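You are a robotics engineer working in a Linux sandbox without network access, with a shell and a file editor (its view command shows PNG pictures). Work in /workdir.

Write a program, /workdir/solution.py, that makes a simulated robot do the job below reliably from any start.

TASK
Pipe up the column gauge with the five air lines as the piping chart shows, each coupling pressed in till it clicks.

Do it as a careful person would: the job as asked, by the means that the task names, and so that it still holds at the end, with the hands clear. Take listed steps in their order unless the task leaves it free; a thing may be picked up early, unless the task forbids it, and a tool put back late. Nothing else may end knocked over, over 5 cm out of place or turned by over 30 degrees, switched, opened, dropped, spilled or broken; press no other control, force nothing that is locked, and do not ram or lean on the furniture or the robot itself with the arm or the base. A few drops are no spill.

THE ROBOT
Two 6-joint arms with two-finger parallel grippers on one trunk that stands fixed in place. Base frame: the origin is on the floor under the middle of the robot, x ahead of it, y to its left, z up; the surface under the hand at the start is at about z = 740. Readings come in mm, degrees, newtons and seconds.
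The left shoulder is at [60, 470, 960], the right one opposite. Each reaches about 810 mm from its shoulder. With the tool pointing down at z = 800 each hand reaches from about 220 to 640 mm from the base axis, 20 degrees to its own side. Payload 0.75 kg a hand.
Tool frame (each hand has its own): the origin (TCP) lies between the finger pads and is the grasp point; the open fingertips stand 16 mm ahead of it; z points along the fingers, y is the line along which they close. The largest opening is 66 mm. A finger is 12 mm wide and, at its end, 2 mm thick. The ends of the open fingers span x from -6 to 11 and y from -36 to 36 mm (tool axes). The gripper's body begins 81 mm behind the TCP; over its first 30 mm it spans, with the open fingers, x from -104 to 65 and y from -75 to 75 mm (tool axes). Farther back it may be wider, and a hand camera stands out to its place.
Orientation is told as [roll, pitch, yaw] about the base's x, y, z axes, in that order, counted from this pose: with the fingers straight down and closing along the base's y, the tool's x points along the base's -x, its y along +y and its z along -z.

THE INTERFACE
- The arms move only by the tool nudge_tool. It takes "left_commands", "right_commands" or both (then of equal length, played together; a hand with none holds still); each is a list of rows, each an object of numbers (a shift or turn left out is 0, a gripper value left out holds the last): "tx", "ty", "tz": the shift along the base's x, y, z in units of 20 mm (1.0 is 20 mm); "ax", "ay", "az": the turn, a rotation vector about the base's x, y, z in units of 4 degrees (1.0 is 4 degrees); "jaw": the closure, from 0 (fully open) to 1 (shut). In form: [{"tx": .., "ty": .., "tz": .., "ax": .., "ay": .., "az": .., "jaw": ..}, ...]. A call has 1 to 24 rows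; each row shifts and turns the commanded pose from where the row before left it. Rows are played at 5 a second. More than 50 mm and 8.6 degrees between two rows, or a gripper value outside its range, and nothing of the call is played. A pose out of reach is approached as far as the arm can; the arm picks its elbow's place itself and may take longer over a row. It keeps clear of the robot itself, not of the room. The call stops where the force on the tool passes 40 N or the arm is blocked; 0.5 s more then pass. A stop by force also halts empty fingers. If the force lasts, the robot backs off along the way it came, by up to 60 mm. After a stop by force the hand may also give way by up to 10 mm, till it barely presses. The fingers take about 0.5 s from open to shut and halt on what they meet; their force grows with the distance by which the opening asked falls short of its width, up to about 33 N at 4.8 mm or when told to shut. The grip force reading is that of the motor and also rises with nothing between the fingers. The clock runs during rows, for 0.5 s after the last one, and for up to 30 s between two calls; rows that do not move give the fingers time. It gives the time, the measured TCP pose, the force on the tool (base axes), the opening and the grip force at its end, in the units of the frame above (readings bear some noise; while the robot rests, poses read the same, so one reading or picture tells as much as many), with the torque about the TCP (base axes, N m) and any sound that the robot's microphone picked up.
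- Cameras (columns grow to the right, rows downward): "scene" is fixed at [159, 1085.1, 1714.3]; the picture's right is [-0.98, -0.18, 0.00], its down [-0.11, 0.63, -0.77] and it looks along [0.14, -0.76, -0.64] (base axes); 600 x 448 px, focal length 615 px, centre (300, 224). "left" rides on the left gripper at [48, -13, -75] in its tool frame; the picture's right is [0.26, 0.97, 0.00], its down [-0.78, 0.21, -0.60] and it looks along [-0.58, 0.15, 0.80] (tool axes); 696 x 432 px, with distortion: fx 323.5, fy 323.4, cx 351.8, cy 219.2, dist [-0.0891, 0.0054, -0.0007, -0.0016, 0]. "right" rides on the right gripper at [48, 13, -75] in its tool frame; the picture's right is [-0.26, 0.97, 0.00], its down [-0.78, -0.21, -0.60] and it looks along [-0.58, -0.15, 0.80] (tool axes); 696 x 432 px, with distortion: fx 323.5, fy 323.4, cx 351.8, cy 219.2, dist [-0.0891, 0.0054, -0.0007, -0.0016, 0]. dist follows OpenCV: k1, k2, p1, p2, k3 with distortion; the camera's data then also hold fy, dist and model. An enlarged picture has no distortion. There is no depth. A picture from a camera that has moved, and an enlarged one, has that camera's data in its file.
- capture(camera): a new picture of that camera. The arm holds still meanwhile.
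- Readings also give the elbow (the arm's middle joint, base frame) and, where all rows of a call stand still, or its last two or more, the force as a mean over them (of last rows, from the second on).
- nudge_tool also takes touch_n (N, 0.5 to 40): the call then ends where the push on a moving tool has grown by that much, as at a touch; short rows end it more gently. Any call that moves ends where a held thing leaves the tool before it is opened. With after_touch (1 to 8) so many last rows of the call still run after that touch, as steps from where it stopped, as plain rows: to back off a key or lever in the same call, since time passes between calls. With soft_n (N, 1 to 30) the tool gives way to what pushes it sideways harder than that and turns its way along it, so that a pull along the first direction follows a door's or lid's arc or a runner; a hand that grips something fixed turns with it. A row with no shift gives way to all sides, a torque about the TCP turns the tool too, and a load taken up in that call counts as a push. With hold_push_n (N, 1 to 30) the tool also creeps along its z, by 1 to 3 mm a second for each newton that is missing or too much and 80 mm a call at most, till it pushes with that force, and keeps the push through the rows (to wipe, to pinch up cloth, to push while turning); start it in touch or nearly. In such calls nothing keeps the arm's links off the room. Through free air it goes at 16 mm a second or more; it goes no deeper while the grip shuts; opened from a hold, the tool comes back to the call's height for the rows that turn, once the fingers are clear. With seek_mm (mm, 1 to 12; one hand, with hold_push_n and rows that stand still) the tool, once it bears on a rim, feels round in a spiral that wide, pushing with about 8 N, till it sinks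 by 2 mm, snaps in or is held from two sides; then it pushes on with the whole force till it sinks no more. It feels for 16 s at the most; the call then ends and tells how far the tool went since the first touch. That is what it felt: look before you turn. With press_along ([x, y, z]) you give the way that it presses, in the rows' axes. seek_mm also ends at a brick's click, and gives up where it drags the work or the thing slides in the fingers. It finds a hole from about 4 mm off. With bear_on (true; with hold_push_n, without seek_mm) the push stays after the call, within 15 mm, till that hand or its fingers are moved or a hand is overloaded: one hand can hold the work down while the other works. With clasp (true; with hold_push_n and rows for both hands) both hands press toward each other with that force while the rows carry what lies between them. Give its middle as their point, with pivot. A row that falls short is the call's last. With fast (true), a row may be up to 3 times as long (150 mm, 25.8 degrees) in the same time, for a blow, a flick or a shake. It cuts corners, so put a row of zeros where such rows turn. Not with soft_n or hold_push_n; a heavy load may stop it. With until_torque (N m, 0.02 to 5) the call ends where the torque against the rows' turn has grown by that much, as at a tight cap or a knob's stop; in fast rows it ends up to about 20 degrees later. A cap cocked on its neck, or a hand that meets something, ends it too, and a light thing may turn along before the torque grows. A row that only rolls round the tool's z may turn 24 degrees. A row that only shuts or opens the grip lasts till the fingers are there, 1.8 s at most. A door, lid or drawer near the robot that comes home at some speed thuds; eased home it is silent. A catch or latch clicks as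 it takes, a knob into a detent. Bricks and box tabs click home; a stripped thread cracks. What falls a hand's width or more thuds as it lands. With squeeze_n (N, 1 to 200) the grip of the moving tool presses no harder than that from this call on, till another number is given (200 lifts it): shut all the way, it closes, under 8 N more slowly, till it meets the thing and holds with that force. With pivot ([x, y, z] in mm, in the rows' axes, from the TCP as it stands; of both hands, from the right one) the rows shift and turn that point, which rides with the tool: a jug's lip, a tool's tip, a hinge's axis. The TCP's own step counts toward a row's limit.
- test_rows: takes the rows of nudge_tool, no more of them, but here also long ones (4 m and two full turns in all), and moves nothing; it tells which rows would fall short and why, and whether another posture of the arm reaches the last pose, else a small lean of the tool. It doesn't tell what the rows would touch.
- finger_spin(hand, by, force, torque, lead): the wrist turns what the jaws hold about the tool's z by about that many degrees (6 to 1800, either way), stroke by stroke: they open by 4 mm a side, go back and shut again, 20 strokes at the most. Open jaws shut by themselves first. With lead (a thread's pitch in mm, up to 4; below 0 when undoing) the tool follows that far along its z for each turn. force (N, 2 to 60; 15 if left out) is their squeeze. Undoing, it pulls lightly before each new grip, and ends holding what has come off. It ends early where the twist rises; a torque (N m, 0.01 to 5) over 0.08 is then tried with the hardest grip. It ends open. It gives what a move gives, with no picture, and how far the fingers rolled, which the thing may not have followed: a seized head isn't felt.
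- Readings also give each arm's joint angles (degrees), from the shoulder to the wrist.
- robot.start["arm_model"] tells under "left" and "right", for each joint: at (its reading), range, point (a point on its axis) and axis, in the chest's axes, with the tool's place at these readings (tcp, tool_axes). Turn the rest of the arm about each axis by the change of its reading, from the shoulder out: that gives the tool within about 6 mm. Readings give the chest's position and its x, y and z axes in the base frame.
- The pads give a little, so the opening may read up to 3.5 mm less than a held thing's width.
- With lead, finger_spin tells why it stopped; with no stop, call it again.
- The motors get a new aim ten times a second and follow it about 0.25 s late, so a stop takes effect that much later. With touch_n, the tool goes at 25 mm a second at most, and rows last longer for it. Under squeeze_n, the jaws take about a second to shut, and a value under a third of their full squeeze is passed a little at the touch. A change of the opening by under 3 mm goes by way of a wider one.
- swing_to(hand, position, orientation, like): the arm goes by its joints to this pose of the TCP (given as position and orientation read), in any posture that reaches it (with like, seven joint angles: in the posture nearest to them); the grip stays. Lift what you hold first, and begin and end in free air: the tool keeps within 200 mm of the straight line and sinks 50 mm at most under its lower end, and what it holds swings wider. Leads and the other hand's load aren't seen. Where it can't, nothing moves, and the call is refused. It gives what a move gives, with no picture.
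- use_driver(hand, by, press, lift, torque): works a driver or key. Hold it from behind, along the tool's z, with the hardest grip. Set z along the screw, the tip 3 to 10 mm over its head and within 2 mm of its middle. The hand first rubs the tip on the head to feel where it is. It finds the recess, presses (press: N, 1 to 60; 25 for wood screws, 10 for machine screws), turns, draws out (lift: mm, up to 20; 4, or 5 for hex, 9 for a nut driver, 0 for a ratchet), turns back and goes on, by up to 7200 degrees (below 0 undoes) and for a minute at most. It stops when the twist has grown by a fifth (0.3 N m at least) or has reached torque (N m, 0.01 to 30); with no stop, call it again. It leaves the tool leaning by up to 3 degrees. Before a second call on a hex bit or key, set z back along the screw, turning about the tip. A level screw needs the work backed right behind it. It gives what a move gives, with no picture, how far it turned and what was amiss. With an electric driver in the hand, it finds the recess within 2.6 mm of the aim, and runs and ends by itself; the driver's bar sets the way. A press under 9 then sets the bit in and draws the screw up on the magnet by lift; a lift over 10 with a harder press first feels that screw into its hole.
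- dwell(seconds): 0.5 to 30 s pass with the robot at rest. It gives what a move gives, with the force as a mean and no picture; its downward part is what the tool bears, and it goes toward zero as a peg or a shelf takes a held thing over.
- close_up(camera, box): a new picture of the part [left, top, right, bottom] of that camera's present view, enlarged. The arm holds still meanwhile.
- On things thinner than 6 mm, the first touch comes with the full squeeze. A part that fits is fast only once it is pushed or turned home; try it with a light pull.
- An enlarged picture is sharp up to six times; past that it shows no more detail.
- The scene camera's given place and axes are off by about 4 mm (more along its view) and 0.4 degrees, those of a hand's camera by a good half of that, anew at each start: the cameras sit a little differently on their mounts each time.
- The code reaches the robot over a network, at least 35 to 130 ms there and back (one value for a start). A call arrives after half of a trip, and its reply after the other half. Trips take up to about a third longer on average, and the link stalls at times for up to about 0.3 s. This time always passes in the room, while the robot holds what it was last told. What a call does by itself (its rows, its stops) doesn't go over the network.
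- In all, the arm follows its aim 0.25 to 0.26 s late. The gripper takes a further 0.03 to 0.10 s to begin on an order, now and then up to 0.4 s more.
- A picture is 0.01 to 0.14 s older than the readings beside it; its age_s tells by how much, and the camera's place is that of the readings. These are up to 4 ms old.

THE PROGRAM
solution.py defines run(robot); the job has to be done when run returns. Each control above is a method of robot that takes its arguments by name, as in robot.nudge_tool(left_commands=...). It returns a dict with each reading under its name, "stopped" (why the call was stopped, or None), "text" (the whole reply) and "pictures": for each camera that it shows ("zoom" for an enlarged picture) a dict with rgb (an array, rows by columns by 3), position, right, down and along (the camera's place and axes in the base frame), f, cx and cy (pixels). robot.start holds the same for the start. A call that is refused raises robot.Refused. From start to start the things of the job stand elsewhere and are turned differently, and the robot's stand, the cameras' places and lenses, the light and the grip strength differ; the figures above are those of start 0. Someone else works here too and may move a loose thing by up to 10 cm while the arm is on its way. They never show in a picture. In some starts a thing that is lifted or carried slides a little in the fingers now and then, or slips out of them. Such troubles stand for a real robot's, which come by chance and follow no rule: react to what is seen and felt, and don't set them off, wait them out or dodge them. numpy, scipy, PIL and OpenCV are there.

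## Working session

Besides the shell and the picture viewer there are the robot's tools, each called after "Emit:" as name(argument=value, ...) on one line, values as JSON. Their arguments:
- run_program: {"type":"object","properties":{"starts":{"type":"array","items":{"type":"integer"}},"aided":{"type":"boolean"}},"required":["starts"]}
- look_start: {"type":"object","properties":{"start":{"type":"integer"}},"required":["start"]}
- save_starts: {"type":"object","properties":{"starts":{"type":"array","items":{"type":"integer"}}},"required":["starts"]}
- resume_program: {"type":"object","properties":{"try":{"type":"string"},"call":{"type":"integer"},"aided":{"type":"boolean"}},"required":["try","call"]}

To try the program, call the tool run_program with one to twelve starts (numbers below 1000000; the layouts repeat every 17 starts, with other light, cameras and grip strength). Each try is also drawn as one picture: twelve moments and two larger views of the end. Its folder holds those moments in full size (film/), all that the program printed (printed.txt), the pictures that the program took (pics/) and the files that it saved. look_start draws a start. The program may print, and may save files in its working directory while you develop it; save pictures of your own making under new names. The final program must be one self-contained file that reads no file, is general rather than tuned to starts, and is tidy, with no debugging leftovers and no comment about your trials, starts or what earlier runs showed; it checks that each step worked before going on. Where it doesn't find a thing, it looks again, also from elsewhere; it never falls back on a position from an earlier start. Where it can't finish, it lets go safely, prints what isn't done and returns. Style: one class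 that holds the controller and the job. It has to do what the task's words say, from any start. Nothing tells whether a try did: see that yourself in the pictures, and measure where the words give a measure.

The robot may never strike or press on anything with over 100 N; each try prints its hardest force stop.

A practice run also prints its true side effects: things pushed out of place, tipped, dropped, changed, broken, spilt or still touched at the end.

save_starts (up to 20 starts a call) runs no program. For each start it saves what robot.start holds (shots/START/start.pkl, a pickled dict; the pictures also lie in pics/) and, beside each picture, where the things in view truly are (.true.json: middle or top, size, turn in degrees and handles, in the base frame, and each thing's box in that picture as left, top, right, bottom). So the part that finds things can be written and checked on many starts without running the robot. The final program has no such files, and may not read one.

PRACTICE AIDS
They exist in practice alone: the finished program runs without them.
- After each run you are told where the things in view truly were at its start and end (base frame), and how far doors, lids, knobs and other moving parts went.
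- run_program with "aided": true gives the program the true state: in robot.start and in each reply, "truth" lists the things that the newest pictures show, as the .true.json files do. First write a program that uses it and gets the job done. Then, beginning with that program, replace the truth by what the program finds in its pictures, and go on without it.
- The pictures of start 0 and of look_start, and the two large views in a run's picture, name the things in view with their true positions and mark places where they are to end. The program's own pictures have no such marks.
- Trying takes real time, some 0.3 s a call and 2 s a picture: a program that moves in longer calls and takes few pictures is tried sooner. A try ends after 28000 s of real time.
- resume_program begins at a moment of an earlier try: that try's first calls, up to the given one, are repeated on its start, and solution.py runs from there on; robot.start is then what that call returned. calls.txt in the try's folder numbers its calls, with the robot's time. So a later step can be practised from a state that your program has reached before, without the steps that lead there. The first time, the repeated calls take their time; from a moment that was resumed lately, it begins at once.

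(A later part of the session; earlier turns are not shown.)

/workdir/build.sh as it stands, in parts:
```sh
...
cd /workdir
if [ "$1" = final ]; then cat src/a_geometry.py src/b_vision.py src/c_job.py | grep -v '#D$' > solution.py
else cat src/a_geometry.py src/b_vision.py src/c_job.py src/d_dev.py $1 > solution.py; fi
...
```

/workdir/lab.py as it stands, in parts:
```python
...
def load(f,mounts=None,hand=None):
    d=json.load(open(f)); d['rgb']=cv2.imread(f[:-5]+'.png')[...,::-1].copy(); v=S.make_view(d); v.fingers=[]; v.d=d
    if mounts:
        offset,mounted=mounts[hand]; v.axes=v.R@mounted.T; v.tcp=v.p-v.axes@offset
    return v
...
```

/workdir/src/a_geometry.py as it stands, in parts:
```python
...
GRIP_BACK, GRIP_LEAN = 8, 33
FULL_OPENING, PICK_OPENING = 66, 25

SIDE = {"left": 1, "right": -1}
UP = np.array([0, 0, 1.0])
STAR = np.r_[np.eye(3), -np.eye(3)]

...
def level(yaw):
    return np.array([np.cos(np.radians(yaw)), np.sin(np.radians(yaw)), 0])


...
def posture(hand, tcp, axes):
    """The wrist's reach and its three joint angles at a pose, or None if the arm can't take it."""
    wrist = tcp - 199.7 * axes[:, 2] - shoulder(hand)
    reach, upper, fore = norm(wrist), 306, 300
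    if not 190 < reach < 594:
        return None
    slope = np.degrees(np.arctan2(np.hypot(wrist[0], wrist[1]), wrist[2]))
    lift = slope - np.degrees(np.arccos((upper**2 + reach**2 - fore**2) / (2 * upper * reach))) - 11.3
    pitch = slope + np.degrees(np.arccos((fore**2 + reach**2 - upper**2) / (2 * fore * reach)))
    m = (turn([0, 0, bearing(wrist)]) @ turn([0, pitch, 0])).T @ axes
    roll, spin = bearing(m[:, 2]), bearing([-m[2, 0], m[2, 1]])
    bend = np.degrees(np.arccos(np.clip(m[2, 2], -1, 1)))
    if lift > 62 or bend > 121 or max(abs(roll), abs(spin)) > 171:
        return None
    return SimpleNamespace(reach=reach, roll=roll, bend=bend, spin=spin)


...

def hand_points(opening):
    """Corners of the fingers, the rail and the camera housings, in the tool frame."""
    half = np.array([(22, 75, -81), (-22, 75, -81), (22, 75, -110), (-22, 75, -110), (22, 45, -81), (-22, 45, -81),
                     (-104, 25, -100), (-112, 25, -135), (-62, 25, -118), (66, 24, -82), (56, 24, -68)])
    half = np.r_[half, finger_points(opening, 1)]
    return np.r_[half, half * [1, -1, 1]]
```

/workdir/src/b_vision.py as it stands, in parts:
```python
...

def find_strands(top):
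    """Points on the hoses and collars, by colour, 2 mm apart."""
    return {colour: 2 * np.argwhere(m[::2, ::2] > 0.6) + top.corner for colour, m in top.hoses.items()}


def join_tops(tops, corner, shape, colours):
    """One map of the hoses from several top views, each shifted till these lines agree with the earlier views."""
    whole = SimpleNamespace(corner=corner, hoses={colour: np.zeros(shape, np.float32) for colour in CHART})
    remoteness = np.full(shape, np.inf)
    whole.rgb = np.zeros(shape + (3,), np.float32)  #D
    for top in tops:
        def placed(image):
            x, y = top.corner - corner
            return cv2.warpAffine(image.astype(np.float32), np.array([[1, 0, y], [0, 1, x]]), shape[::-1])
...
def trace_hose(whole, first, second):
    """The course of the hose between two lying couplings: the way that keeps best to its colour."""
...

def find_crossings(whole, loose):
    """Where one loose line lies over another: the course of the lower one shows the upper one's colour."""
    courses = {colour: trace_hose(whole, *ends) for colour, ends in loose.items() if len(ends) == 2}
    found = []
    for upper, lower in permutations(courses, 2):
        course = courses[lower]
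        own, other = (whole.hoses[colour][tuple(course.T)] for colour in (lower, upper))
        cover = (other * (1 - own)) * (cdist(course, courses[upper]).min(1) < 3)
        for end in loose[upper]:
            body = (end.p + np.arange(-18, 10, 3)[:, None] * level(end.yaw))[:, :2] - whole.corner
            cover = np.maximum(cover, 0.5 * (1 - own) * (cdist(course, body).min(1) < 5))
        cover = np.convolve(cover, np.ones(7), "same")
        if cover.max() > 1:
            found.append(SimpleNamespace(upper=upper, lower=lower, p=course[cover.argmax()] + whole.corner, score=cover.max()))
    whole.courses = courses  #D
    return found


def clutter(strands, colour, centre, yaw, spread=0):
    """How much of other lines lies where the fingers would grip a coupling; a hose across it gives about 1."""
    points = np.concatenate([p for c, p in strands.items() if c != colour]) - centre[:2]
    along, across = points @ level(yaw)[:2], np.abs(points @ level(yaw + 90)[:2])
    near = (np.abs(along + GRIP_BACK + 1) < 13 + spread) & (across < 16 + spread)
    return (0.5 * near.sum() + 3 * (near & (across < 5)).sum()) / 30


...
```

```bash
cd /workdir && for r in runs/016_start*; do awk -v r=${r: -1} '/seek/{s=$0} /^ +[0-9]+ p/{l=$0} /eased|STEP|Trace/{if(s!=""){sub(/: it.*/,"",s); sub(/ r \[[^]]*\]/,"",l); sub(/T \[[^]]*\]/,"",l); print r, s, "|", l; s=""}}' $r/log.txt; done | tr -s ' ' | cut -c1-190; grep -h "nut \|held \|drift" runs/016_start*/log.txt | awk '{print $1, substr($2,1,3)}' | sort | uniq -c | tr '\n' ';'
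```

```text
0 seek True [ 1. 0.4 -15.3] [0.0, 2.9, -3.4] [0.1, 0.1, -9.3] | 0 p [ 1. 0.4 -15.4] F [-0.2 1.8 -2.1] True
0 seek False [ 0. -0.4 -8.3] [-3.2, -0.7, 4.5] [0.3, -1.3, -7.4] ) | 5 p [ 0.3 -0.8 -11.6] F [ 5.2 2.4 11.6] True
0 seek True [ 0.9 0.2 -13.8] [-1.6, 2.1, 0.8] [-0.5, -0.1, -6.5] | 0 p [ 0.9 0.2 -13.8] F [-1.6 1.8 1. ] True
0 seek True [-0.7 0.1 -9.9] [-4.4, -0.6, 3.2] [0.5, 0.2, -4.6] ) | 0 p [-0.8 0.1 -9.9] F [-3.2 -0.8 2.6] True
1 seek True [ -0.8 -0.3 -15.7] [-2.6, 2.6, 3.0] [-0.3, 0.5, -7.1] | 0 p [ -0.8 -0.2 -15.6] F [-2.3 1.7 2.1] True
1 seek True [ 2.4 0.2 -13.8] [-2.7, -1.8, 3.3] [1.5, 0.7, -7.3] ) | 0 p [ 2.4 0.2 -13.8] F [-2.7 -1.6 1.9] True
1 seek True [ -2.5 -1.6 -13.6] [-2.1, 0.1, 3.3] [-1.1, 0.2, -5.4] | 0 p [ -2.6 -1.6 -13.6] F [-1.5 -0.5 2.3] True
1 seek False [ 8.9 1.1 -6.4] [-2.6, 3.2, 3.4] [8.3, 1.8, -8.4] | 11 p [ 9. 0.4 -7.3] F [-0.3 1.1 26.1] False
2 seek False [2.2 0.2 1.1] [-2.7, -2.9, 10.5] [0.2, -1.1, -0.5] | 11 p [3. 1.9 0.6] F [-0.7 -1.1 25.8] False
2 seek False [1.9 1. 1.1] [-2.2, -2.2, 10.0] [0.1, -0.9, -0.3] | 11 p [2.8 2.9 0.5] F [-0.4 -1.3 25.4] False
2 seek False [-0. 0.5 -9. ] [-1.9, 2.1, 2.2] [-0.7, 0.4, -7.1] | 5 p [ -0.1 0.6 -14.1] F [ 3. -1.7 12.4] True
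2 seek True [ -0.5 0.3 -13.9] [-0.1, -1.1, 0.6] [0.7, 0.0, -6.3] ) | 0 p [ -0.5 0.3 -13.9] F [ 0.4 -1.1 0.5] True
3 seek False [-0.9 -0. -9.5] [-4.7, -1.8, 1.5] [-0.5, 0.1, -7.1] ) | 6 p [ -0.9 -0.4 -14.6] F [ 6. 1.9 11.4] True
3 seek False [ 0.4 -0. -8.8] [-1.2, 0.3, 0.1] [0.3, 0.3, -6.8] ) | 6 p [ 0.4 -0.4 -14.2] F [ 6. 3.1 13. ] True
3 seek True [ -0.4 0.1 -12. ] [-1.5, -0.2, 2.5] [0.2, 0.0, -5.1] ) | 0 p [ -0.4 0.1 -11.9] F [-1. -0.3 0.8] True
3 seek False [ 1.3 -0. -12.8] [-2.0, -1.6, 2.4] [-0.5, -0.2, -7.1] ) | 5 p [ 0.8 -0.3 -16.4] F [ 2.9 2. 11.4] True
4 seek True [ -0.7 -0.6 -13.3] [-3.0, 3.3, 1.0] [-0.7, 0.0, -7.3] | 0 p [ -0.7 -0.6 -13.3] F [-2.7 2.4 1.4] True
4 seek True [ 0.1 1.3 -12. ] [-1.1, -0.1, 0.6] [0.0, 0.1, -7.3] ) | 0 p [ 0.1 1.3 -12. ] F [-0.8 -0.2 0.5] True
4 seek True [ 0.8 -0.6 -12.5] [-4.8, 4.7, 5.9] [0.6, -0.2, -9.0] | 0 p [ 0.7 -0.6 -12.5] F [-4.5 4.5 2.9] True
4 seek False [ 1.6 -0.4 -7.4] [-1.2, 0.3, 2.2] [1.0, 0.7, -6.9] | 5 p [ 1.9 0.1 -12.1] F [ 1.1 -0.4 14. ] True
5 seek False [-0.1 -0.1 -8.3] [-2.9, -0.8, 2.1] [-1.1, -0.6, -7.3] ) | 5 p [ -0.8 -0.7 -13.2] F [ 2.9 1.5 12.2] True
5 seek False [ 1. -2.1 -7.9] [1.4, 1.7, 1.9] [0.4, -3.5, -7.3] ) | 6 p [ 1.6 -2.8 -12.7] F [ 4.3 3.5 14.2] True
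5 seek False [-0.2 0.3 -8.6] [-1.8, -1.7, 3.6] [0.1, -0.7, -6.9] ) | 5 p [ -0.4 -0.2 -13. ] F [ 3.6 1.9 11.4] True
5 seek False [ 0. -0.6 -12.9] [-1.3, 1.1, 0.2] [0.3, 0.3, -7.4] | 4 p [ -0.2 -0.7 -14.4] F [ 0.9 -0.9 11.1] True
8 seek False [ 0.2 -1.2 -7.8] [-2.7, 2.3, 3.8] [1.0, 1.0, -7.6] | 6 p [ -0.7 -0.3 -13.1] F [ 3.4 -3.9 12.9] True
8 seek True [ 0.7 -0.6 -14.4] [-1.7, 1.4, 0.7] [0.5, -0.2, -7.8] | 0 p [ 0.7 -0.6 -14.4] F [-0.9 1. 0.2] True
8 seek False [-1.7 0.5 -8.5] [-3.3, -0.9, 4.0] [-1.6, -0.5, -8.2] ) | 5 p [ -2.1 -0.2 -12.8] F [ 6.3 3. 10.8] True
8 seek False [-0. -0.1 -8.1] [0.1, 0.3, 0.0] [0.0, -0.2, -6.6] ) | 6 p [ -1.1 -0.3 -13.6] F [ 5.7 0.1 14.5] True
9 seek False [ 0.5 0.4 -13. ] [-0.4, 0.2, 3.0] [-0.8, 0.1, -5.5] ) | 4 p [ 0.3 -0.3 -14.6] F [ 1.5 -0.2 11.5] True
9 seek False [-3.9 -0.1 -7.5] [-0.4, 0.2, -0.8] [-5.7, -0.7, -7.9] ) | 11 p [ -7.4 0.7 -21.4] F [-2. -0.3 16.9] False
9 seek False [ -0. -0.6 -10.2] [-2.2, 2.9, 1.4] [0.9, -0.3, -5.7] | 5 p [ -0. 0.2 -13.4] F [ 2.9 -3.2 11.4] True
9 seek True [ 2.3 0.5 -15.2] [-3.5, -1.1, 1.1] [1.5, 0.1, -8.9] ) | 0 p [ 2.2 0.4 -15.2] F [-3. -0. 1.5] True
      1 STOP cal;      1 drift 0.5;      7 drift 0.6;     14 drift 0.7;      9 drift 0.8;      1 drift 0.9;      1 held 0.4;      1 held 0.5;      7 held 0.6;     22 held 0.7;      5 held 0.8;      1 nut 0.0;      6 nut 0.1;      5 nut 0.2;      1 nut 0.3;      1 nut 0.4;      5 nut 0.5;      3 nut 0.6;      3 nut 0.7;     22 nut 0.8;     20 nut 0.9;      7 nut 1.0;     17 seek Fal;     13 seek Tru;
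```

```bash
cd /workdir && grep -h "REACH" runs/01[346]_*/log.txt 2>/dev/null | sed 's/.*row [0-9, ]*(row [0-9]*: //' | cut -c1-32 | sort | uniq -c; grep -h "travel\|STOP\|HEARD" runs/016_*/log.txt | cut -c1-170; grep -h "width" runs/016_*/log.txt | awk '{print $2}' | sort -n | tr '\n' ' '; grep -h touch runs/016_*/log.txt | cut -c1-40 | awk '{printf "%s ", $0}' | tr -s ' ' | cut -c1-1200; cat t.py | head -50
```

```text
     15 joint 2 at its end (1 is at the 
      7 joint 6 at its end (1 is at the 
     12 the arm would meet the robot's b
   travel True [ 3.9  3.7 15.6] [ 0.  -1.8  0.9] [58.6, 20.5, 0.0, 122.3, -90.2, 49.3, 135.3]
   HEARD call 96 snap
   travel True [ 3.7 -2.3 20.2] [-1.3 -0.3  1.9] [65.4, 44.4, 0.0, 59.6, -3.5, 107.6, -6.7]
   HEARD call 188 snap
   HEARD call 53 snap
   travel True [ 4.5  2.5 14.5] [ 0.1 -0.6  1.8] [56.3, 30.4, 0.0, 102.7, -85.1, 43.9, 120.6]
   HEARD call 107 snap
   HEARD call 203 snap
   travel True [ 2.8  4.9 16.3] [-0.1 -1.4  1.5] [56.5, 28.9, 0.0, 105.6, -83.7, 48.3, 123.7]
   travel True [ 3.3 -3.5 16.4] [ 0.3 -0.7  1. ] [18.0, -0.5, 0.0, 126.1, -0.7, 53.9, -57.3]
   HEARD call 180 snap
   travel True [ 2.4 -3.6 22.9] [-2.4  0.6  0.6] [66.7, 43.0, 0.0, 61.2, -19.5, 99.5, -39.2]
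   HEARD call 119 snap
   travel True [ 1.4  2.1 18.9] [-1.3  3.  -1.9] [66.4, 40.8, 0.0, 79.1, -64.2, 56.9, 103.6]
   HEARD call 171 snap
   HEARD call 217 snap
   HEARD call 272 snap
   HEARD call 53 snap
   travel True [ 2.1  4.9 29.7] [-0.2  3.2  0.9] [66.9, 38.3, 0.0, 81.4, -64.5, 54.7, 103.2]
   HEARD call 182 snap
   travel True [ 5.   4.8 16.9] [ 0.3 -0.5 -2.2] [37.1, 8.1, 0.0, 142.6, -104.0, 44.5, 146.1]
   HEARD call 234 snap
   travel True [ 3.   4.8 22.9] [-0.5  4.2 -0.8] [62.1, 26.0, 0.0, 105.2, -72.5, 48.6, 115.0]
   HEARD call 48 snap
   STOP call 107 stopped in row 5 (right hand): the held thing left the tool; the commanded pose is now the measured one
   HEARD call 155 snap
12.5 12.5 12.5 12.5 12.5 12.6 12.6 12.6 12.7 12.7 12.7 12.7 12.7 12.7 12.7 12.7 12.7 12.7 12.8 12.8 12.8 12.8 12.8 12.9 12.9 12.9 12.9 13.0 13.0 13.0 13.0 13.0 13.0 13.0 15.7  touch [-0.8 -1.2 1.6] True [-0.4, 0. touch [ 0. -0.8 -3. ] False [-3.2, - touch [-1.4 2. -0.4] True [4.0, -4. touch [ 0.4 1.8 -5. ] False [-3.8, - touch [-0.6 -0.5 3.9] True [-0.9, 1. touch [-0.3 -0.5 3.7] False [-5.7, 2 touch [-0.8 -0.4 4. ] True [0.3, -0. touch [-1. 0. 4.3] True [-1.6, 0. touch [ 0.3 -0.4 1.3] True [-1.6, -2 touch [ 1.4 -2. 5.7] True [1.7, -2. touch [ 1.5 -2. 5.7] True [0.6, -0. touch [-1.4 0.3 4.6] True [0.9, -0. touch [-1.2 0.1 4.4] True [-0.7, -2 touch [-1.5 2. -2. ] True [0.2, 0.8 touch [-0.4 0.1 3.3] True [-2.2, -1 touch [0.1 0.6 3.4] False [-3.1, -6.4 touch [ 0.1 -1.4 -1.9] False [-2.0, 1 touch [-0.9 -1.6 2.5] True [0.9, 0.5 touch [-1. -0.5 -0.6] True [-3.6, -1 touch [-1.7 -0.2 -0.5] True [-1.4, -1 touch [-1. 0.9 -1.8] True [0.1, 1.2 touch [1. 1.6 1.2] False [0.8, 0.3, touch [ 1.9 0.2 -1.7] False [-5.5, 5 touch [ 1.5 0.7 -2.4] False [-5.0, - touch [ 0.8 0.1 -0. ] True [-2.7, 1. touch [ 0.2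 -0.5 -1.9] True [-3.0, -0 touch [-0.3 0.1 -1.3] True [-0.9, 1. touch [-0.5 1.1 3.2] True [0.5, -0. touch [-0.1 1.3 3.2] False [-3.5, - touch [0.6 1.8 2.4] True [-0.1, -1.8, touch [-0.6 -0.4 1.3] True [-1.9, -0 touch [-1.9 1.8 -1.8] False [-4.6, 3 touch [-0.5 -0.6 -1.8] F
import solution as S, numpy as np, pickle, json, time
from types import SimpleNamespace as NS
rows=np.load('v/rows.npy')
for i in range(17):
    st=pickle.load(open('shots/%d/start.pkl'%i,'rb')); me=S.GaugePiper(NS(start=st))
    me.row_origin=np.r_[np.round(rows[i,:2],-1),782]
    T=json.load(open('shots/%d/pics/000_scene.true.json'%i))['things']
    me.loose={c:[] for c in S.CHART}; me.strands={}
    for c in S.CHART:
        ln=[t for t in T if t['name']==c+' air line']
        P=np.array(ln[0]['corners']); me.strands[c]=np.concatenate([np.linspace(a,b,int(np.linalg.norm(a-b))) for a,b in zip(P[:-1,:2],P[1:,:2])])
        for t in T:
            if t['name']==c+' coupling':
                C=np.array(t['centre']); e=min(P,key=lambda x:abs(np.linalg.norm(C-x)-21)); y=t['yaw']+90
                if S.level(y)@(C-e)<0: y+=180
                me.loose[c].append(NS(colour=c,p=C,yaw=S.wrap(y),score=1,clutter=0))
    print('==',i,me.row_origin[:2]); out=[]; t0=time.time()
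    S.dbg_steps=lambda *a:0
    for k in range(16):
        if len(me.seated)==10: break
        s=me.choose()
        if s is None: out.append('STUCK'); break
        far=[e for e in me.loose[s.end.colour] if e is not s.end]
        if s.port:
            me.seated[s.port]=s.end.colour; me.loose[s.end.colour]=far
            out.append('%s:%s/%d/%d%s'%(s.hand[0],s.port,S.wrap(s.plug.yaw-180),s.cost,'+drag' if s.drag else '')); W=s.drag and s.drag.p*[1,1,0]+[0,0,747]
        else:
            out.append('%s:MOVE-%s(l%d)'%(s.hand[0],s.end.colour,s.grip.lean)); s.end.p=s.spot.p; s.end.yaw=s.spot.yaw; W=s.spot.p
        if W is not None and far:
            f=far[0]; L=np.sqrt(S.LINE_LENGTH[f.colour]**2-123**2)
            if S.norm(f.p-W)>L: f.yaw=S.bearing(f.p-W); f.p=W+L*S.unit(f.p-W)
    print(' '.join(out),'%.0fs'%(time.time()-t0))
```

```bash
cd /workdir && grep -B2 -A2 "REACH.*joint" runs/01[346]_*/log.txt | cut -d/ -f2- | sed 's/hand out of reach, approached as far as the arm can://; s/.log.txt//' | cut -c1-150 | grep -v "SURVEY" | head -50; python3 -c "
import pickle;d=pickle.load(open('shots/0/start.pkl','rb'))['arm_model']['left'];print([j['range'] for j in d['joints']] if 'joints' in d else d)"
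```

```text
014_start0-STEP right green [322.8  94.7] -> 3 cost 24.5 rank 0 lean 33 skew 6 az 0.2 ahead 130 drag None
014_start0-   lying 0.95 fit 0.89 [ 3.6 -3.2  0. ] [0.5 0.2 1.2] -3.8 clutter 0.22
014_start0:   REACH call 224 right  row 2 (row 2: joint 6 at its end (1 is at the shoulder); shor
014_start0:   REACH call 225 right  row 1 (row 1: joint 6 at its end (1 is at the shoulder); shor
014_start0:   REACH call 226 right  row 1 (row 1: joint 6 at its end (1 is at the shoulder); shor
014_start0:   REACH call 227 right  row 1 (row 1: joint 6 at its end (1 is at the shoulder); shor
014_start0:   REACH call 228 right  row 1 (row 1: joint 6 at its end (1 is at the shoulder); shor
014_start0:   REACH call 229 right  row 1 (row 1: joint 6 at its end (1 is at the shoulder); shor
014_start0:   REACH call 230 right  row 1 (row 1: joint 6 at its end (1 is at the shoulder); shor
014_start0-   down miss [ -2.7   3.5 -46.8] 3
014_start0-  PICK FAILED
--
014_start0-   down miss [ 0.   0.4 -0.7] 0
014_start0-   press False [ 0.2  0.1 -8.2] [-3.1, -5.0, -0.4] [0.6, 0.6, -8.2] ): it sank and bears again, or is held from two sides; the com
014_start0:   REACH call 397 right  row 4 (row 4: joint 2 at its end (1 is at the shoulder); shor
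014_start0-   press on False [ 2.4  1.7 -9.4] [-10.7, -11.3, 10.9]
014_start0-   held 0.62 [ 9.6  3.7 11.8] [-0.6 64.2  0.3]
--
014_start0-   down miss [ 0.2 -0.  -1.3] 2
014_start0-   press False [ 0.9  1.2 -9.6] [-1.2, -2.4, 2.7] [0.8, 0.7, -8.6] ): it sank and bears again, or is held from two sides; the com
014_start0:   REACH call 412 right  row 4 (row 4: joint 2 at its end (1 is at the shoulder); shor
014_start0-   press on False [  2.5   2.3 -10.4] [-11.9, -14.4, 13.8]
014_start0-   held 0.54 [ 9.8  3.8 10.9] [-0.9 67.6  0.7]
--
014_start0-   nut 0.76 [-5.7 -0.7  3. ] [ 1.   0.  -5.2]
014_start0-   down miss [ 0.   0.5 -1. ] 1
014_start0:   REACH call 425 right  row 3 (row 3: joint 2 at its end (1 is at the shoulder); shor
014_start0-   press False [  5.6   0.8 -14.9] [5.3, 9.5, 6.4] [3.7, 0.3, -8.1] 
014_start0:   REACH call 426 right  row 2 (row 2: joint 2 at its end (1 is at the shoulder); shor
014_start0-   press on True [  5.6   0.8 -16.9] [-2.4, 0.8, 11.6]
014_start0-   STOP call 428 stopped in row 3 (right hand): the force on the tool passed its limit at 43 N (the readings are from after the
--
014_start4-   down miss [0.2 0.1 1.1] 0
014_start4-   press False [ 1.7 -0.4 -8.6] [-1.9, 2.5, 3.4] [1.0, -0.4, -8.2] : it sank and bears again, or is held from two sides; the comm
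014_start4:   REACH call 39 left  row 4 (row 4: joint 2 at its end (1 is at the shoulder); short
014_start4-   press on False [ 3.3 -0.9 -9.4] [-12.3, 10.5, 11.0]
014_start4-   held 0.62 [ 6.  -0.9 11.8] [ 0.7 64.1 -0.4]
--
014_start4-   nut 0.95 [1.1 1.4 0.9] [ 3.  -0.7  1.7]
014_start4-   down miss [-0.1  0.2  1.5] 2
014_start4:   REACH call 53 left  row 3 (row 3: joint 2 at its end (1 is at the shoulder); short
014_start4-   press False [ 7.3  2.4 -9. ] [-0.7, -0.1, 5.3] [5.4, 4.0, -9.0] 
014_start4:   REACH call 54 left  row 1 (row 1: joint 2 at its end (1 is at the shoulder); short
014_start4-   press on False [ 7.4  2.5 -9. ] [0.7, -2.3, 5.5]
014_start4-   held 0.57 [ 4.2 -0.7 14.8] [-0.3 48.7  0.1]
--
014_start4-   drift 0.71 [-0.1 -0.1 -0.2] [ 0.1 -1.8 -0. ]
014_start4-   nut 0.90 [-5.4 -0.7 -3.2] [2.9 0.5 0.3]
014_start4:   REACH call 61 left  row 1 (row 1: joint 2 at its end (1 is at the shoulder); short
014_start4:   REACH call 62 left  row 1 (row 1: joint 2 at its end (1 is at the shoulder); short
{'at': [50.16, 7.23, 0.0, 74.05, 0.0, 99.63, 50.0], 'range': [[-175.0, 175.0], [-104.0, 70.0], [0.0, 0.0], [2.0, 178.0], [-175.0, 175.0], [-105.0, 126.0], [-175.0, 175.0]], 'point': [[60.0, 470.0, -48.0], [60.0, 470.0, 0.0], [60.0, 470.0, 0.0], [122.0, 395.7, 290.1], [248.7, 243.9, 320.4], [312.0, 168.0, 335.6], [310.9, 169.3, 230.9]], 'axis': [[0.0, 0.0, -1.0], [0.7678, 0.6407, 0.0], [0.0, 0.0, 0.0], [0.7678, 0.6407, 0.0], [-0.6333, 0.7589, -0.1516], [0.7678, 0.6407, 0.0], [0.0102, -0.0123, 0.9999]], 'slides': [False, False, False, False, False, False, False], 'tcp': [310.0, 170.4, 135.9], 'tool_axes': [[-1.0, 0.0019, 0.0094], [0.002, 0.9999, 0.0122], [-0.0094, 0.0123, -0.9999]]}
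```

```bash
cd /workdir && cp -r src src_v1 && python3 - <<'E'
import re
def sub(path, old, new, count=1):
    s=open(path).read(); assert old in s, old[:60]; open(path,'w').write(s.replace(old,new,count))
def between(path, a, b, new):
    s=open(path).read(); i=s.index(a); j=s.index(b,i); open(path,'w').write(s[:i]+new+s[j:])
A,B,C='src/a_geometry.py','src/b_vision.py','src/c_job.py'
sub(A,"FULL_OPENING, PICK_OPENING = 66, 25\n","FULL_OPENING, PICK_OPENING, SNUG_OPENING = 66, 19, 15\n")
sub(A,'''SIDE = {"left": 1, "right": -1}
''','''SIDE = {"left": 1, "right": -1}
JOINT_STIFFNESS = np.array([200, 240, 160, 90, 90, 30])     # N m per radian, from the shoulder out
''')
sub(A,'''    if not 190 < reach < 594:
        return None
''','''    corners = tcp + HAND @ axes.T
    if not 190 < reach < 594 or np.any((corners[:, 0] < 182) & (corners[:, 2] < 885)):
        return None
''')
sub(A,"bend > 121","bend > 118")
between(A,"def hand_points","    half = np.array",'''def hand_points(opening):
    """Corners of the fingers, the rail and the camera housings, in the tool frame."""
''')
s=open(A).read(); open(A,'w').write(s+'''

HAND = hand_points(25)
''')
between(B,"def find_strands","def join_tops",'''def find_strands(top):
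    """Points on the hoses and collars, by colour, 2 mm apart; specks are left out."""
    strands = {}
    for colour, fit in top.hoses.items():
        _, labels, stats, _ = cv2.connectedComponentsWithStats((fit > 0.6).astype(np.uint8))
        kept = (fit > 0.6) & (stats[labels, cv2.CC_STAT_AREA] > 60)
        strands[colour] = 2 * np.argwhere(kept[::2, ::2]) + top.corner
    return strands


''')
sub(B,'''def find_crossings(whole, loose):
    """Where one loose line lies over another: the course of the lower one shows the upper one's colour."""
    courses = {colour: trace_hose(whole, *ends) for colour, ends in loose.items() if len(ends) == 2}
''','''def find_crossings(whole, courses, loose):
    """Pairs (upper, lower) of crossing lines: the course of the lower one shows the upper one's colour."""
''')
between(B,"        cover = np.convolve(cover","def clutter",'''        if np.convolve(cover, np.ones(7)).max() > 1:
            found.append((upper, lower))
    return found


def clearance(strands, colour, centre, yaw):
    """How far to the side of a coupling's axis other lines keep, along the stretch where the fingers grip it."""
    points = np.concatenate([p for c, p in strands.items() if c != colour]) - centre[:2]
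    along, across = points @ level(yaw)[:2], np.abs(points @ level(yaw + 90)[:2])
    return np.sort(np.r_[across[np.abs(along + GRIP_BACK + 1) < 12], [30] * 3])[2]


''')
between(B,"def clutter","# -----",'''def clutter(strands, colour, centre, reach):
    """How much of other lines lies round a place; a hose across it gives about 1."""
    points = np.concatenate([p for c, p in strands.items() if c != colour]) - centre[:2]
    return np.sum(np.hypot(*points.T) < reach) / (2 * reach)


''')
E
grep -n "hand_points\|clutter" src/c_job.py
```

```text
214:                        end.clutter = clutter(strands[-1], colour, end.p, end.yaw)
244:        x, y, z = self.from_row(tcp + hand_points(opening) @ axes.T).T
313:                        + 4 * min(clutter(self.strands, far.colour, lands, yaw, 15), 4) + 0.03 * max(self.from_row(way)[0] + 170, 0))
333:                             + 8 * min(clutter(self.strands, end.colour, spot, yaw, 20), 6))
350:            end.cost = 15 * min(end.clutter, 4) + 30 * self.misses_at(end) + 120 * max(0.55 - end.score, 0)
390:        dbg("   lying %.2f fit %.2f" % (end.score, fit.share), end.p - centre, fit.p - end.p, wrap(bearing(fit.R[:, 2]) - end.yaw), "clutter %.2f" % clutter(find_strands(top), colour, end.p, end.yaw))  #D
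```

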